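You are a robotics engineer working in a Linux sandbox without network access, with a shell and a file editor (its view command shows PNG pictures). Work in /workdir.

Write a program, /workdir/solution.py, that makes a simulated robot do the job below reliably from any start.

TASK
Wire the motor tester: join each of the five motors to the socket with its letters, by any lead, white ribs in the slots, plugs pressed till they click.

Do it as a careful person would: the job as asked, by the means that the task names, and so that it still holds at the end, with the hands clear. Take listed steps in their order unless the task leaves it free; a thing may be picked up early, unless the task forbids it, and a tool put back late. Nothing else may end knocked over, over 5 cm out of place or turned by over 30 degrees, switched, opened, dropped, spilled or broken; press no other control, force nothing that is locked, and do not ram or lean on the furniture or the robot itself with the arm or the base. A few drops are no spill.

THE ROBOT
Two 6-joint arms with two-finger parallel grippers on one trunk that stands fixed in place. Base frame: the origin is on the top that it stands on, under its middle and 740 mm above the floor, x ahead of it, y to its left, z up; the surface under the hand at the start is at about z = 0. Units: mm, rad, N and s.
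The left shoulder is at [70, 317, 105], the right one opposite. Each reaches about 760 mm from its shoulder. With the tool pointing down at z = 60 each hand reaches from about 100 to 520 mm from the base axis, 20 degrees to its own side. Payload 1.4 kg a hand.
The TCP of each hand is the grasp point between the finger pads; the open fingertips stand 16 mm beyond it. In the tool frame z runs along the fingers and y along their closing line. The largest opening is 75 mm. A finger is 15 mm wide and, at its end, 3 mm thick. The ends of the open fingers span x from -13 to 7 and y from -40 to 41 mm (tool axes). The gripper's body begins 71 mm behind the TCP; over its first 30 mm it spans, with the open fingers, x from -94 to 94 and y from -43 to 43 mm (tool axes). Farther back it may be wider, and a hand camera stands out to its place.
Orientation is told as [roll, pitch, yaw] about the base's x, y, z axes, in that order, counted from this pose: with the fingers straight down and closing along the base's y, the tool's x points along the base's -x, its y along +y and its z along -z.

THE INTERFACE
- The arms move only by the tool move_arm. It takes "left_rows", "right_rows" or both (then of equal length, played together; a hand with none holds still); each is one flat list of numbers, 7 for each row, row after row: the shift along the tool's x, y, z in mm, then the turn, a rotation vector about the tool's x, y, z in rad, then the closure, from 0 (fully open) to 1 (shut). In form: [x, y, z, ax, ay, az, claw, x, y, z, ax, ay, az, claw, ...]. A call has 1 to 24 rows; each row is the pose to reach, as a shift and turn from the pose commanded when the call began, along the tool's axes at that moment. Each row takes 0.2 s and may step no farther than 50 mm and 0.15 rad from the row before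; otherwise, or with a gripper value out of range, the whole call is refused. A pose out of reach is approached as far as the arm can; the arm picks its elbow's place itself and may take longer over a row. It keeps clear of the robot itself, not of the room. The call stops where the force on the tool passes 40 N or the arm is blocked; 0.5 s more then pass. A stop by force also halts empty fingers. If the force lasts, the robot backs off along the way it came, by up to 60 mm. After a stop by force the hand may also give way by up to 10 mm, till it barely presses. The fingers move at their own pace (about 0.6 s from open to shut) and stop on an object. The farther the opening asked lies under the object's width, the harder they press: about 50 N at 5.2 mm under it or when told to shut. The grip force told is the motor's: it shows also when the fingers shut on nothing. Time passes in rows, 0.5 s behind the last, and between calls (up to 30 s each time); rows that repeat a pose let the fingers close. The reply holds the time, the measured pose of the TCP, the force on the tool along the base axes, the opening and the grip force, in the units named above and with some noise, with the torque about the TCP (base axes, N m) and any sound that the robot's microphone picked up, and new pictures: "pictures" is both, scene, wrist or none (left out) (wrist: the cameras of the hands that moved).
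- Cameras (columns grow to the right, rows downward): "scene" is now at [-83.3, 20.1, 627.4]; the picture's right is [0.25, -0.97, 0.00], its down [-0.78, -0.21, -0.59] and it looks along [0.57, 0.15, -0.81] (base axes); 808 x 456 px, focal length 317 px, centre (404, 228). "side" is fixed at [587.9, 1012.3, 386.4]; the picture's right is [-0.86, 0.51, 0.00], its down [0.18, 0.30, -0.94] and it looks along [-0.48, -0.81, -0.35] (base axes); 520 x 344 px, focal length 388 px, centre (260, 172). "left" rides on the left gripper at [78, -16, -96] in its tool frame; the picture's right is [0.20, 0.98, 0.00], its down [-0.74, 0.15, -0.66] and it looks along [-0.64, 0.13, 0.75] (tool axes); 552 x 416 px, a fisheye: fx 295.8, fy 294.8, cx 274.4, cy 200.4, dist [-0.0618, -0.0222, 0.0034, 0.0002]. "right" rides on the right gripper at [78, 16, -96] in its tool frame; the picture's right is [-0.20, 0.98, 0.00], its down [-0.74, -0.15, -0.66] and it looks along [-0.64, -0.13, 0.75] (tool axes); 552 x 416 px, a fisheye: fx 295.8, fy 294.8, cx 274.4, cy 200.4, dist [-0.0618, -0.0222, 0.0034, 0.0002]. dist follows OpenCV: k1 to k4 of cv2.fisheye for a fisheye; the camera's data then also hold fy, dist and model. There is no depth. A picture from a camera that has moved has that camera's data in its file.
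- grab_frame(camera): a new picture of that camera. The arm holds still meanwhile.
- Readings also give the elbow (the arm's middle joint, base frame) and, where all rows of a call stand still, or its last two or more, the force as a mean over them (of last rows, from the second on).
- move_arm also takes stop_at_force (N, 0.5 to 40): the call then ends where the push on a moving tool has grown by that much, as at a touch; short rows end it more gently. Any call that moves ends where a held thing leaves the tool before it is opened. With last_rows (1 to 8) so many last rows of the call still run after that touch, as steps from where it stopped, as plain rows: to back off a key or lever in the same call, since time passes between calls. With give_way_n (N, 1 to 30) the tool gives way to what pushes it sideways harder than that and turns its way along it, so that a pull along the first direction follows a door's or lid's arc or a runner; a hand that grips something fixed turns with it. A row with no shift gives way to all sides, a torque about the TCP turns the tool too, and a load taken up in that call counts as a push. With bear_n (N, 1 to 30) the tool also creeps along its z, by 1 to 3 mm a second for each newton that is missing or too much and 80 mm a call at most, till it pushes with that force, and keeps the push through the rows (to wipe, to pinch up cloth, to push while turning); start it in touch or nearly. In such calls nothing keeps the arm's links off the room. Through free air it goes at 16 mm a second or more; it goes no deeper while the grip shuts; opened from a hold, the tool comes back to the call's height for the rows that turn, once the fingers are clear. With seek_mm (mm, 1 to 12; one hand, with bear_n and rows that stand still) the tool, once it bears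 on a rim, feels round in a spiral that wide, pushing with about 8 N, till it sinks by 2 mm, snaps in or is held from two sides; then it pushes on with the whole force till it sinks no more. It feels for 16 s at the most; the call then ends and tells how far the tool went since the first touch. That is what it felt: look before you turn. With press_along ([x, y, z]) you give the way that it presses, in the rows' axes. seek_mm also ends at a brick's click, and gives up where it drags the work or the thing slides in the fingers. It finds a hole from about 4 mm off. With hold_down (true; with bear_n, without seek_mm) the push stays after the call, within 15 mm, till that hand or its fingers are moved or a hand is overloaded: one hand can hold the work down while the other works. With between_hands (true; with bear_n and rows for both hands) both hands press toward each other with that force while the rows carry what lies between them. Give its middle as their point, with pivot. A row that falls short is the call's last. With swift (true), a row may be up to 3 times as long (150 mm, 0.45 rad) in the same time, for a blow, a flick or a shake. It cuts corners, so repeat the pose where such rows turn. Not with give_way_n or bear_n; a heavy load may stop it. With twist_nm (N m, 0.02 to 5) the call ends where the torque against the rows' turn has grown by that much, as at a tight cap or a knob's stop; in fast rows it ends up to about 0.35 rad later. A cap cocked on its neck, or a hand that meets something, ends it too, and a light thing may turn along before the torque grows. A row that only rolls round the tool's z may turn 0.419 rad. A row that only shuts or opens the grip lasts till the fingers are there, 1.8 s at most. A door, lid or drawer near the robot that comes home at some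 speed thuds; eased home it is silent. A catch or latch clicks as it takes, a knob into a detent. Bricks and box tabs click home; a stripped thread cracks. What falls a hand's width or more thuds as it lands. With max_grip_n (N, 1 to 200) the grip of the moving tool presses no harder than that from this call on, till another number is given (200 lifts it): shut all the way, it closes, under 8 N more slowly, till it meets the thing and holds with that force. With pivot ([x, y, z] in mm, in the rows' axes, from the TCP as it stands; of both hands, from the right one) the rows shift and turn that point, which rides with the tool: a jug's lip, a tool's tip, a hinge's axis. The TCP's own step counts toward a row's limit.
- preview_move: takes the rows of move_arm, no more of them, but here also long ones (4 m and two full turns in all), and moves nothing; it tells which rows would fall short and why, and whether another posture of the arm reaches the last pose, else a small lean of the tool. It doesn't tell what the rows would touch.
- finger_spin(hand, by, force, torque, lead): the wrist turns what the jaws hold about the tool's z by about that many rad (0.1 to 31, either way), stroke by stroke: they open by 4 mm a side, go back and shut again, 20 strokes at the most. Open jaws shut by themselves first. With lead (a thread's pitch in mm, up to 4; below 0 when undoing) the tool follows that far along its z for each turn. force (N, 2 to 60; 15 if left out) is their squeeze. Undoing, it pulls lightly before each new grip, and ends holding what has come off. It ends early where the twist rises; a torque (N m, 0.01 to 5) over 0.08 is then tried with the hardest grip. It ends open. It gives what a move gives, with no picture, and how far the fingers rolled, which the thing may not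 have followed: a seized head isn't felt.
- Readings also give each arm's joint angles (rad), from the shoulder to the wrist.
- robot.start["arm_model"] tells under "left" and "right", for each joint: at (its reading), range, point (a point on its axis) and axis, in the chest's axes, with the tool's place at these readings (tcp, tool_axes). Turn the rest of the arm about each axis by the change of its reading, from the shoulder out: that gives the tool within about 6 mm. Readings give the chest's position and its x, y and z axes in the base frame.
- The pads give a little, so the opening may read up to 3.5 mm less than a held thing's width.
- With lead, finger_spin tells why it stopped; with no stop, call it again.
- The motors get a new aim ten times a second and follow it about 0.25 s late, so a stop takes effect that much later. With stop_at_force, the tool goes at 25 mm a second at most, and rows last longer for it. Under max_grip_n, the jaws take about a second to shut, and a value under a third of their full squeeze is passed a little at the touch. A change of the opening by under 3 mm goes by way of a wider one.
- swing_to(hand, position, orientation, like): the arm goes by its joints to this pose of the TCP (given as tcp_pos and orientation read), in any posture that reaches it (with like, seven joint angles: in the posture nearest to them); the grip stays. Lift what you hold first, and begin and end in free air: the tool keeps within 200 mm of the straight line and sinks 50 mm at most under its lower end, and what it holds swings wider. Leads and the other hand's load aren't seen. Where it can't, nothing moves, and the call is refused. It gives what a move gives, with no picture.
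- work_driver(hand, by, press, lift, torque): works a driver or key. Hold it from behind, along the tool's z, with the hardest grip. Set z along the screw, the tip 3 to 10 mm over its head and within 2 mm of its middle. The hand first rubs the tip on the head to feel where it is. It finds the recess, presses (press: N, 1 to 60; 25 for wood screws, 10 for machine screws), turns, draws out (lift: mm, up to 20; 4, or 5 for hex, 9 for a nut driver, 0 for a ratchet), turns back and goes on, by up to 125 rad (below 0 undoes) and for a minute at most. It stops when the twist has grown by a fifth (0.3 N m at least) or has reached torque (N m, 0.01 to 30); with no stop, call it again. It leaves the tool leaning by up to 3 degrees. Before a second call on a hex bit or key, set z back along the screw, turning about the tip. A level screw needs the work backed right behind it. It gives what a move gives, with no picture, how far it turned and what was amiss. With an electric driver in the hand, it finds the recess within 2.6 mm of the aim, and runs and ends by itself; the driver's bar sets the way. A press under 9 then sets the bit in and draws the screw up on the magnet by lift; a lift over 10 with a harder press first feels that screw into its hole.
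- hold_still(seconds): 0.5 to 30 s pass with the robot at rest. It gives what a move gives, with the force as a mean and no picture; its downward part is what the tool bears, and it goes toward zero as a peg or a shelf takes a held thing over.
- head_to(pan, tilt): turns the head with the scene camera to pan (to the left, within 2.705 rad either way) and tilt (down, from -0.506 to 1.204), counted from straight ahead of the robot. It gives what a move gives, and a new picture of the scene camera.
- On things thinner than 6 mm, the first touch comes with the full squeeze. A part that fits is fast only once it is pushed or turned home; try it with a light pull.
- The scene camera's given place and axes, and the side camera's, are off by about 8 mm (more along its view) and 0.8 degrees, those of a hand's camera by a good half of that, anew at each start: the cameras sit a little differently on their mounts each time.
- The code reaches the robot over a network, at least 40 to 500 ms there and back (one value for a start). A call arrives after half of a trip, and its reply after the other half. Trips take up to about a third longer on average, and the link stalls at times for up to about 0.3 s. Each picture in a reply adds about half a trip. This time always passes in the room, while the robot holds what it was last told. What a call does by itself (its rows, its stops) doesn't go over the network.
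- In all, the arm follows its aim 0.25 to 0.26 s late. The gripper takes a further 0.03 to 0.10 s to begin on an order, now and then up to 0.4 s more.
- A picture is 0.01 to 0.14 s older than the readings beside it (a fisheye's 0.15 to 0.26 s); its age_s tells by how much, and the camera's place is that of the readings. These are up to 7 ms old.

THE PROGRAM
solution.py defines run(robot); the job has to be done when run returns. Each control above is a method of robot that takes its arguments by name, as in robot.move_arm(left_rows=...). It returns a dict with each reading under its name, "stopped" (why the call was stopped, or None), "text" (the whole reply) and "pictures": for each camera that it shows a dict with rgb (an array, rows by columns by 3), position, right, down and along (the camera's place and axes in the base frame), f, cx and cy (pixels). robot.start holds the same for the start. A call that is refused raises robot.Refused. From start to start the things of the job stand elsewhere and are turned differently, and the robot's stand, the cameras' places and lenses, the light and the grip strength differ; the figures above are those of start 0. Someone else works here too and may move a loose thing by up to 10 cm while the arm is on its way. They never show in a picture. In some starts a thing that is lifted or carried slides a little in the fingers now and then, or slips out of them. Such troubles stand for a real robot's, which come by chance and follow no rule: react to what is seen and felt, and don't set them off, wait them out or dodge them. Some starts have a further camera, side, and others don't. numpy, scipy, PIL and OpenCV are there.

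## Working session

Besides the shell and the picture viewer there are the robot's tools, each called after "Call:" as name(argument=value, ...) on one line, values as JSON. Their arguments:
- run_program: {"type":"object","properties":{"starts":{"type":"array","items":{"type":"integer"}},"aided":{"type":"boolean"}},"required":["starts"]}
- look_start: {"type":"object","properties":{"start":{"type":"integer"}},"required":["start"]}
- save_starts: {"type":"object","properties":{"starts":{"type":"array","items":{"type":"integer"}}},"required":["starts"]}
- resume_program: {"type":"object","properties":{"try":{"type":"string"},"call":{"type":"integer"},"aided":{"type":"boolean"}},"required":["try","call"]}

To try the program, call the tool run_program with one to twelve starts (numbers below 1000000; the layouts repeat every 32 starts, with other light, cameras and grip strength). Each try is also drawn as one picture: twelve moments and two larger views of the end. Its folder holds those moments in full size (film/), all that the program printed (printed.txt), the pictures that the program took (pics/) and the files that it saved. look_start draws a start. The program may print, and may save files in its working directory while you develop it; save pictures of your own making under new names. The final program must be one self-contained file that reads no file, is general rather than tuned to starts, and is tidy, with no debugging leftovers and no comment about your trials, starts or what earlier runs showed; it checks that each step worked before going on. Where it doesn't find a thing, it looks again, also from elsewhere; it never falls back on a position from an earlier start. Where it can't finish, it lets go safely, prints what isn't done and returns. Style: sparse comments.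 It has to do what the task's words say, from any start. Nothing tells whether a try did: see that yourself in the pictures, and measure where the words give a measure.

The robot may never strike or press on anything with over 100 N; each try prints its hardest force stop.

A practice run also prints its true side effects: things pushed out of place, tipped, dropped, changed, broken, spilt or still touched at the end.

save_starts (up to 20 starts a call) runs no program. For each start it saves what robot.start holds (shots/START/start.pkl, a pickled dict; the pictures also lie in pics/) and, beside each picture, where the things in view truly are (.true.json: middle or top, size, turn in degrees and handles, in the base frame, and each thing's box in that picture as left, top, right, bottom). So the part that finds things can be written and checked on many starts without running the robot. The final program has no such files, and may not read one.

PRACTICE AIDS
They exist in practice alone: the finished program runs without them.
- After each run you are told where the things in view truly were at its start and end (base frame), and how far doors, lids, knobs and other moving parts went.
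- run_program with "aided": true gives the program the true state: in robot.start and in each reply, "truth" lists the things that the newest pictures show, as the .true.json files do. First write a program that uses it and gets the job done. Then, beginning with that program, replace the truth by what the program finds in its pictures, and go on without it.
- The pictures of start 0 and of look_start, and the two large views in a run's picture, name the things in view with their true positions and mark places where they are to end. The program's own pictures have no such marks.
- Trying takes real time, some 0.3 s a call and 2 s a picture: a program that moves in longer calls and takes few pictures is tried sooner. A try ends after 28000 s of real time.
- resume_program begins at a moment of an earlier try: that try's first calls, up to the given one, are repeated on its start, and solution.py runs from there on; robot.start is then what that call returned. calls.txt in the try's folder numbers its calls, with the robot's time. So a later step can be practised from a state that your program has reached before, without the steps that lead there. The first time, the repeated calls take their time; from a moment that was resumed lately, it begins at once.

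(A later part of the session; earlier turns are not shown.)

View /workdir/v/a.png

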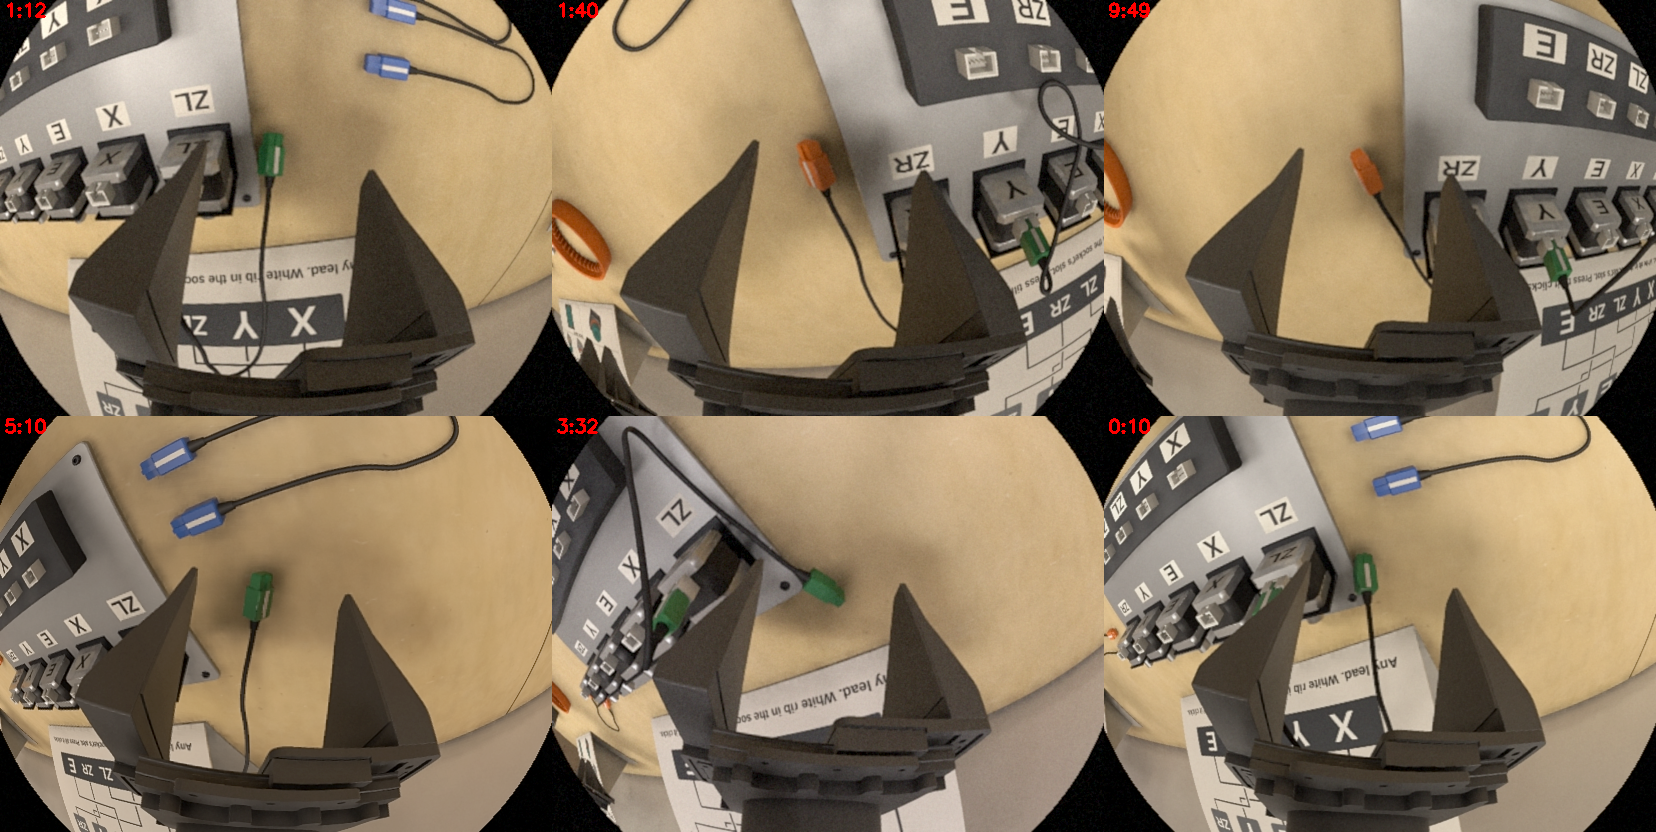

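```bash
cd /workdir && ls && wc -l src/*.py
```

```text
b.sh
ba.pkl
ba.py
ba2.pkl
ba2.py
boards.pkl
d023.pkl
dev.py
fitfinger.py
fitplug.py
fix023.pkl
full.py
lg.sh
lg2.py
mk.sh
mk023.py
obs.pkl
obs023.pkl
pics
runs
shots
show.py
snaps.py
solution.py
src
src_024
start0
t1.py
t10.py
t11.py
t12.py
t13.py
t14.py
t15.py
t16.py
t17.py
t18.py
t19.py
t2.py
t20.py
t21.py
t3.py
t4.py
t5.py
t6.py
t7.py
t8.py
t9.py
util.py
v
    46 src/arm0.py
    33 src/base0.py
   181 src/board.py
    38 src/dbg.py
    40 src/exp0.py
    52 src/geo.py
     2 src/k0.py
   114 src/s0_geo.py
    93 src/s1_vis.py
   147 src/s2_board.py
   262 src/s3_plug.py
   250 src/s4_arm.py
   214 src/s5_plan.py
   530 src/s6_job.py
   104 src/vis.py
    22 src/x0.py
    53 src/x1.py
    26 src/x2.py
    11 src/x3.py
    41 src/x4.py
  2259 total
```

```bash
cd /workdir && cat src/s0_geo.py src/s1_vis.py src/s2_board.py
```

```text
"""Wires the motor tester with the left arm.

Each plug is picked up where it lies, stood upright between the fingers against the end of the socket box,
and pressed into its socket under the hand camera. All poses are in the tester's frame (mm, rad).
"""
import cv2
import numpy as np
from scipy.optimize import linear_sum_assignment
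from scipy.spatial.transform import Rotation

UP = np.array([0.0, 0.0, 1.0])
rad = np.radians
norm = np.linalg.norm


# ---------------------------------------------------------------- geometry
def rot(v):
    return cv2.Rodrigues(np.asarray(v, float))[0]


def rotvec(R):
    return Rotation.from_matrix(R).as_rotvec()


def pose(R=None, p=(0, 0, 0)):
    M = np.eye(4)
    M[:3, 3] = p
    if R is not None:
        M[:3, :3] = R
    return M


def inv(M):
    return pose(M[:3, :3].T, -M[:3, :3].T @ M[:3, 3])


def apply(M, P):
    return np.asarray(P, float) @ M[:3, :3].T + M[:3, 3]


def twist(x):
    return pose(rot(x[3:6]), x[:3])


def untwist(M):
    return np.r_[M[:3, 3], rotvec(M[:3, :3])]


def shifted(M, d):
    return pose(M[:3, :3], M[:3, 3] + d)


def unit(v):
    return np.asarray(v, float) / (norm(v) + 1e-12)


def from_segment(p, a, b):
    return norm(p - a - np.clip((p - a) @ (b - a) / ((b - a) @ (b - a)), 0, 1) * (b - a))


def heading(angle):
    return np.array([np.cos(angle), np.sin(angle), 0.0])


def axes(x, z):
    """Rotation with this z axis and its x axis as near to x as can be."""
    z = unit(z)
    x = unit(x - (x @ z) * z)
    return np.array([x, np.cross(z, x), z]).T


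def leaning(towards, lean):
    """Tool pointing down with the camera on this side; a positive lean swings the fingertips that way."""
    h = unit([towards[0], towards[1], 0.0])
    return axes(UP * np.sin(lean) + h * np.cos(lean), h * np.sin(lean) - UP * np.cos(lean))


def camera_pose(cam):
    return pose(axes(np.array(cam['right'], float), cam['along']), cam['position'])


def project(cam, P):
    P = np.asarray(P, float)
    if 'dist' not in cam:
        return P[..., :2] / np.maximum(P[..., 2:], 1e-3) * cam['f'] + [cam['cx'], cam['cy']]
    r = np.hypot(P[..., 0], P[..., 1]) + 1e-9
    t = np.minimum(np.arctan2(r, P[..., 2]), 1.5)
    d = t * np.polyval([*cam['dist'][::-1], 1], t * t) / r
    return np.stack([cam['f'] * d * P[..., 0] + cam['cx'], cam['fy'] * d * P[..., 1] + cam['cy']], -1)


def ray(cam, U):
    U = np.asarray(U, float)
    x, y = (U[..., 0] - cam['cx']) / cam['f'], (U[..., 1] - cam['cy']) / cam.get('fy', cam['f'])
    d = np.hypot(x, y) + 1e-9
    t = np.arctan(d)
    if 'dist' in cam:
        for _ in range(10):
            t = d / np.polyval([*cam['dist'][::-1], 1], np.minimum(t * t, 2.2))
    return np.stack([np.sin(t) * x / d, np.sin(t) * y / d, np.cos(t)], -1)


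def gauss_newton(residual, x, robust=0, scale=1.0, rounds=4):
    """Least squares; the first `robust` residuals get Cauchy weights. Gives x, the residuals and the weighted Jacobian."""
    x = np.array(x, float)
    for _ in range(rounds):
        r = residual(x)
        w = np.ones(len(r))
        w[:robust] = (1 + (r[:robust] / scale) ** 2) ** -0.5
        J = np.array([(residual(x + 1e-5 * e) - r) / 1e-5 for e in np.eye(len(x))]).T * w[:, None]
        x -= np.linalg.solve(J.T @ J + 1e-9 * np.eye(len(x)), J.T @ (r * w))
    return x, residual(x), J


# ---------------------------------------------------------------- outlines
HUES = {'red': (0.80, 0.28), 'orange': (0.56, -0.42), 'yellow': (0.04, -0.66), 'green': (-0.58, -0.26), 'blue': (-0.48, 0.86)}

def chroma(rgb):
    v = np.log(np.maximum(rgb, 0) + 8.0)
    return np.stack([v[..., 0] - v[..., 1], v[..., 2] - v[..., 1]], -1)

def bench_colour(rgb):
    small = rgb[::4, ::4].astype(np.float32)
    hsv = cv2.cvtColor(small / 255, cv2.COLOR_RGB2HSV)
    m = (hsv[..., 0] > 22) & (hsv[..., 0] < 55) & (hsv[..., 1] > 0.28) & (hsv[..., 1] < 0.62) & (hsv[..., 2] > 0.4)
    return np.median(small[m], 0) if m.sum() > 300 else None

def likeness(rgb, colour, bench):
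    """0..1: how much each pixel looks like a plug of this colour."""
    rgb = cv2.GaussianBlur(rgb, (0, 0), 1.0 if colour == 'yellow' else 0.6)
    d = chroma(rgb) - chroma(bench)
    goal = np.array(HUES[colour])
    grey = -chroma(bench) * 0.65
    a, b = d - grey, goal - grey
    if colour == 'yellow':
        a, b = d, goal
    along = a @ b / (b @ b)
    across = np.abs(a @ np.array([-b[1], b[0]])) / (b @ b)
    start = {'yellow': 0.28, 'orange': 0.5}.get(colour, 0.3)
    fan = 0.3 if colour in ('red', 'orange') else 0.45
    like = np.clip((along - start) / 0.2, 0, 1) * np.clip((fan - across / np.maximum(along, 0.5)) / 0.1 + 0.5, 0, 1)
    return like * np.clip(np.ptp(rgb, axis=-1) / (0.035 * bench[0]) - 1, 0, 1)

def sample(image, U):
    U = U.astype(np.float32)
    flat = U.reshape(len(U), -1, 2)
    out = cv2.remap(image, flat[..., 0], flat[..., 1], cv2.INTER_LINEAR, borderMode=cv2.BORDER_REPLICATE)
    return out.reshape(U.shape[:-1] + image.shape[2:])

def hull(cam, P):
    U = project(cam, P)
    i = cv2.convexHull(U.astype(np.float32), returnPoints=False).ravel()
    e = np.roll(U[i], -1, 0) - U[i]
    length = norm(e, axis=1) + 1e-9
    return i, U[i], np.c_[e[:, 1], -e[:, 0]] / length[:, None], length

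def outside(h, U):
    """Signed distance in pixels from a convex outline."""
    return (U @ h[2].T - (h[1] * h[2]).sum(1)).max(-1)

def outline(cam, X, parts, hidden=(), step=2.0):
    """Points (part's frame) on the joint outline of convex parts, and their outward normals in the picture."""
    hulls = [hull(cam, apply(X, V)) for V in parts]
    points, normals = [np.zeros((0, 3))], [np.zeros((0, 2))]
    for k, (V, (i, _, n, length)) in enumerate(zip(parts, hulls)):
        for a, b, nn, l in zip(V[i], V[np.roll(i, -1)], n, length):
            if l < 3:
                continue
            m = max(1, int((l - 2) / step))
            t = (1 + (l - 2) * (np.arange(m) + 0.5) / m) / l
            P = a + t[:, None] * (b - a)
            U = project(cam, apply(X, P))
            keep = np.ones(m, bool)
            for j, h in enumerate(hulls):
                if j != k:
                    keep &= outside(h, U + nn * 1.5) > 0.8
            for h in hidden:
                keep &= outside(h, U - nn) > 0.5
            points.append(P[keep])
            normals.append(np.tile(nn, (keep.sum(), 1)))
    return np.concatenate(points), np.concatenate(normals)

def find_edges(image, like, U, N, reach):
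    """Offsets along N at which `like` falls off, refined on the colours; and the strength of each."""
    t = np.arange(-reach - 2, reach + 2.01, 0.5)
    L = sample(like, U[:, None] + t[:, None] * N[:, None])
    S = np.cumsum(np.pad(L, ((0, 0), (1, 0))), 1)
    k = np.arange(4, len(t) - 4)
    fall = ((S[:, k] - S[:, k - 4]) - (S[:, k + 5] - S[:, k + 1])) / 4
    best = np.argmax(fall - 0.15 * (t[k] / reach) ** 2, 1)
    at, strength = t[k][best], fall[np.arange(len(U)), best]
    s = np.arange(-2, 2.01, 0.5)
    for _ in range(2):
        I = sample(image, U[:, None] + (at[:, None] + s)[..., None] * N[:, None])
        inner, outer = I[:, :2].mean(1), I[:, -2:].mean(1)
        d = inner - outer
        mix = ((I - outer[:, None]) * d[:, None]).sum(-1) / ((d * d).sum(-1)[:, None] + 1)
        at = at + np.clip(np.clip(mix[:, 1:-1], -0.1, 1.1).sum(1) * 0.5 - 1.75, -0.7, 0.7)
    return at, strength

def block(x, y, z, bevel=0.0):
    P = [[a, b, c] for c in z for a, b in
         [(x[0] + bevel, y[0]), (x[1] - bevel, y[0]), (x[1], y[0] + bevel), (x[1], y[1] - bevel),
          (x[1] - bevel, y[1]), (x[0] + bevel, y[1]), (x[0], y[1] - bevel), (x[0], y[0] + bevel)]]
    return np.array(P, float)


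# ---------------------------------------------------------------- the tester
GLYPHS = {
    'X': (0.92, [[(0, 0), (.23, 0), (.92, 1), (.69, 1)], [(0, 1), (.23, 1), (.92, 0), (.69, 0)]]),
    'Y': (0.92, [[(0, 1), (.23, 1), (.46, .58), (.69, 1), (.92, 1), (.56, .42), (.56, 0), (.36, 0), (.36, .42)]]),
    'E': (0.80, [[(0, 0), (.8, 0), (.8, .165), (.2, .165), (.2, .425), (.74, .425), (.74, .585), (.2, .585),
                  (.2, .835), (.78, .835), (.78, 1), (0, 1)]]),
    'Z': (0.82, [[(0, 0), (.82, 0), (.82, .165), (.24, .165), (.78, .85), (.78, 1), (.04, 1), (.04, .835),
                  (.54, .835), (0, .15)]]),
    'L': (0.76, [[(0, 0), (.76, 0), (.76, .165), (.2, .165), (.2, 1), (0, 1)]]),
    'R': (0.92, [[(0, 0), (.2, 0), (.2, .38), (.45, .38), (.68, 0), (.92, 0), (.65, .42), (.8, .52), (.86, .7),
                  (.8, .88), (.68, .97), (.5, 1), (0, 1), (0, .84), (.52, .84), (.62, .79), (.65, .69), (.62, .59),
                  (.52, .54), (.2, .54), (.2, .84), (0, .84)]])}
NAMES = ('X', 'Y', 'ZL', 'ZR', 'E')
SOCKETS = {('motor', k): np.array([55.0, 70.0 * (2 - k), 62.9]) for k in range(5)}
SOCKETS.update({('box', k): np.array([-55.0, 50.0 * (2 - k), 41.8]) for k in range(5)})
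FLAT = np.array([[0, -1.0, 0], [-1.0, 0, 0]])
UPRIGHT = np.array([[0, -1.0, 0], [0, 0, -1.0]])
LABELS = {'motor': (18.2, 70, 6.2, FLAT, (30, 22), 17.5, 180, 1.5), 'box': (-84.85, 50, 30.2, FLAT, (30.4, 20.2), 16.1, 60, 2.5),
          'face': (42.7, 70, 30.1, UPRIGHT, (30, 23), 19.0, 230, 0)}
PX = 2
SOLIDS = np.array([[(-115, -180, -9), (122, 180, 6)], [(-101, -132.5, 0), (-34, 132.5, 30)]]
                  + [[(42, y - 22, 0), (85, y + 22, 52)] for y in range(-140, 141, 70)]
                  + [[(85, y - 6, 24), (106, y + 6, 36)] for y in range(-140, 141, 70)]
                  + [[p - (6.8, 9.3, 11), p + (6.8, 9.3, 0)] for p in SOCKETS.values()], float)


def support(P, margin=0.0):
    """Height of the bench, plate, box or motor under each point."""
    over = ((P[:, None, :2] > SOLIDS[:7, 0, :2] + margin) & (P[:, None, :2] < SOLIDS[:7, 1, :2] - margin)).all(-1)
    return (over * SOLIDS[:7, 1, 2]).max(1)


def stencil(width, height, shapes):
    """Grey picture, PX pixels to the mm, of (polygon in mm, grey) shapes."""
    W, H = round(width * PX), round(height * PX)
    im = np.zeros((H * 8, W * 8), np.uint8)
    for polygon, grey in shapes:
        cv2.fillPoly(im, [np.int32(np.round(np.array(polygon) * [8 * PX, -8 * PX] + [W * 4 - 0.5, H * 4 - 0.5]))], grey)
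    return cv2.GaussianBlur(cv2.resize(im, (W, H), interpolation=cv2.INTER_AREA).astype(np.float32), (0, 0), 0.8)

def oblong(w, h, y=0.0): return [(-w / 2, y - h / 2), (w / 2, y - h / 2), (w / 2, y + h / 2), (-w / 2, y + h / 2)]

def label(text, w, h, size, ground, margin):
    shapes = [(oblong(99, 99), ground), (oblong(w, h), 230)]
    x = -(sum(GLYPHS[c][0] + 0.13 for c in text) - 0.13) / 2
    for c in text:
        shapes += [((np.array(p) + [x, -0.5]) * size, 40) for p in GLYPHS[c][1]]
        x += GLYPHS[c][0] + 0.13
    return stencil(w + 2 * margin, h + 2 * margin, shapes)

def label_mark(row, k, name):
    """(place, axes, stencil, least score, weight) of a label; without a name, a blend of all that it may bear."""
    x, pitch, z, plane, (w, h), size, ground, margin = LABELS[row]
    pictures = [label(n, w, h, {'ZL': 14.7, 'ZR': 13.3}.get(n, size), ground, margin) for n in ([name] if name else NAMES)]
    return np.array([x, pitch * (2 - k), z]), plane, np.mean(pictures, 0), 0.66 if name else 0.55, 1.0 if plane is FLAT else 0.5


def landmarks(names):
    """Everything on the tester that is tracked; `names` holds the letters that are known, by socket."""
    marks = [label_mark(row, k, names.get((row, k))) for row in ('motor', 'box') for k in range(5)]
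    marks += [label_mark('face', k, names['motor', k]) for k in range(5) if names]
    rim = stencil(21, 16, [(oblong(99, 99), 70), (oblong(18.6, 13.6), 220), (oblong(14, 9.4), 130), (oblong(4, 3, -5.4), 140)])
    return marks + [(p, FLAT, rim, 0.6, 0.5) for p in SOCKETS.values()]


def unwarp(cam, image, X, centre, axes, W, H, px=PX):
    a, b = (np.arange(W) - (W - 1) / 2) / px, (np.arange(H) - (H - 1) / 2) / px
    U = project(cam, apply(X, centre + a[None, :, None] * axes[0] + b[:, None, None] * axes[1])).astype(np.float32)
    return cv2.remap(image, U[..., 0], U[..., 1], cv2.INTER_LINEAR)

def search_board(cam, marks, centre=(300.0, 270.0), span=(140, 220)):
    grey = cv2.cvtColor(cam['rgb'], cv2.COLOR_RGB2GRAY).astype(np.float32)
    best = (0.0, None)
    stencils = [cv2.GaussianBlur(cv2.resize(m[2], None, fx=0.25, fy=0.25, interpolation=cv2.INTER_AREA), (0, 0), 0.6) for m in marks[:10]]
    for yaw in np.radians(np.arange(-20, 21, 2.0)):
        B = pose(rot([0, 0, yaw]), [*centre, 0])
        votes = 0
        for m, t in zip(marks, stencils):
            seen = unwarp(cam, grey, inv(camera_pose(cam)) @ B, m[0], FLAT, span[1] + t.shape[1], span[0] + t.shape[0], 0.5)
            score = np.nan_to_num(cv2.matchTemplate(seen + 0.01, t, cv2.TM_CCOEFF_NORMED))
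            votes = votes + np.maximum(cv2.dilate(score, np.ones((3, 3))) - 0.45, 0)
        _, top, _, (x, y) = cv2.minMaxLoc(cv2.GaussianBlur(votes, (0, 0), 0.8))
        if top > best[0]:
            best = top, B @ pose(p=np.array([x - span[1] / 2, y - span[0] / 2]) * 2 @ FLAT)
    return best

def match_mark(cam, grey, X, mark, reach):
    """Score and pixel of the best match within `reach` mm of where the pose X puts the mark."""
    centre, axes, t = mark[:3]
    P = apply(X, centre)
    u, slant = project(cam, P), -(X[:3, :3] @ np.cross(axes[1], axes[0])) @ P / norm(P)
    margin = 8 - 2 * reach if reach > 4 else 8
    if slant < 0.15 or P[2] < 20 or min(*u, *(grey.shape[::-1] - u)) < margin:
        return 0.0, None
    k = int(reach * PX)
    seen = unwarp(cam, grey, X, centre, axes, t.shape[1] + 2 * k, t.shape[0] + 2 * k)
    size = norm(project(cam, apply(X, centre + axes)) - u, axis=1)
    blur = np.clip(0.7 * PX / size - 0.5, 0.01, 5)
    r = cv2.matchTemplate(seen + 0.01, cv2.GaussianBlur(t, (0, 0), blur[0], sigmaY=blur[1]), cv2.TM_CCOEFF_NORMED)
    _, score, _, (x, y) = cv2.minMaxLoc(np.nan_to_num(r))
    if not (0 < x < 2 * k and 0 < y < 2 * k):
        return 0.0, None
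    dx = (r[y, x - 1] - r[y, x + 1]) / (2 * (r[y, x - 1] + r[y, x + 1] - 2 * score) - 1e-9)
    dy = (r[y - 1, x] - r[y + 1, x]) / (2 * (r[y - 1, x] + r[y + 1, x] - 2 * score) - 1e-9)
    return score, project(cam, apply(X, centre + np.array([x + dx - k, y + dy - k]) / PX @ axes))

def track_board(cam, X, marks, reach, doubt):
    """The tester's pose in the camera's frame, starting from X, which may be off by `doubt` (mm, rad).

    Gives the pose, its information matrix and the number of marks that agree; None if it isn't seen.
    """
    grey = cv2.cvtColor(cam['rgb'], cv2.COLOR_RGB2GRAY).astype(np.float32)
    x, spread = np.zeros(6), np.repeat(doubt, 3)
    for r in ([reach] if reach > 5 else []) + [4, 2]:
        Y = twist(x) @ X
        found = [(m, match_mark(cam, grey, Y, m, r)) for m in (marks[:10] if r > 9 else marks)]
        found = [(m[0], u, m[4] * min(1, (s - m[3]) / 0.15 + 0.3)) for m, (s, u) in found if s > m[3]]
        if len(found) < 2:
            return None
        P, U, W = (np.array(v) for v in zip(*found))
        if r > 5:
            D = U - project(cam, apply(Y, P))
            near = norm(D[:, None] - D, axis=-1) < 4 + 0.35 * r
            P, U, W = (v[near[np.argmax(near @ W)]] for v in (P, U, W))

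        def residual(x):
            return np.r_[((project(cam, apply(twist(x) @ X, P)) - U) * W[:, None]).ravel() / 0.2, x / spread]
        for scale in (30, 6, 2):
            x, res, J = gauss_newton(residual, x, 2 * len(P), scale, 2)
    agree = (norm(res[:-6].reshape(-1, 2), axis=1) * 0.2 / W < 1.0).sum()
    return (twist(x) @ X, J[:-6].T @ J[:-6], agree) if agree >= (4 if reach > 9 else 2) else None



def read_names(views):
    """The letters at each socket, from (picture, the tester's pose in it) pairs; None unless they are plain to see."""
    names = {}
    greys = [(cam, cv2.cvtColor(cam['rgb'], cv2.COLOR_RGB2GRAY).astype(np.float32), X) for cam, X in views]
    for row in ('motor', 'box'):
        marks = [label_mark(row, k, name) for k in range(5) for name in NAMES]
        scores = np.array([[match_mark(*view, m, 3)[0] for m in marks] for view in greys]).reshape(-1, 5, 5)
        order = linear_sum_assignment((scores ** 3).sum(0), maximize=True)[1]
        if not len(scores) or np.sort(scores.max(0)[range(5), order])[1] < 0.78:
            return None
        names.update({(row, k): NAMES[j] for k, j in enumerate(order)})
    return names
```

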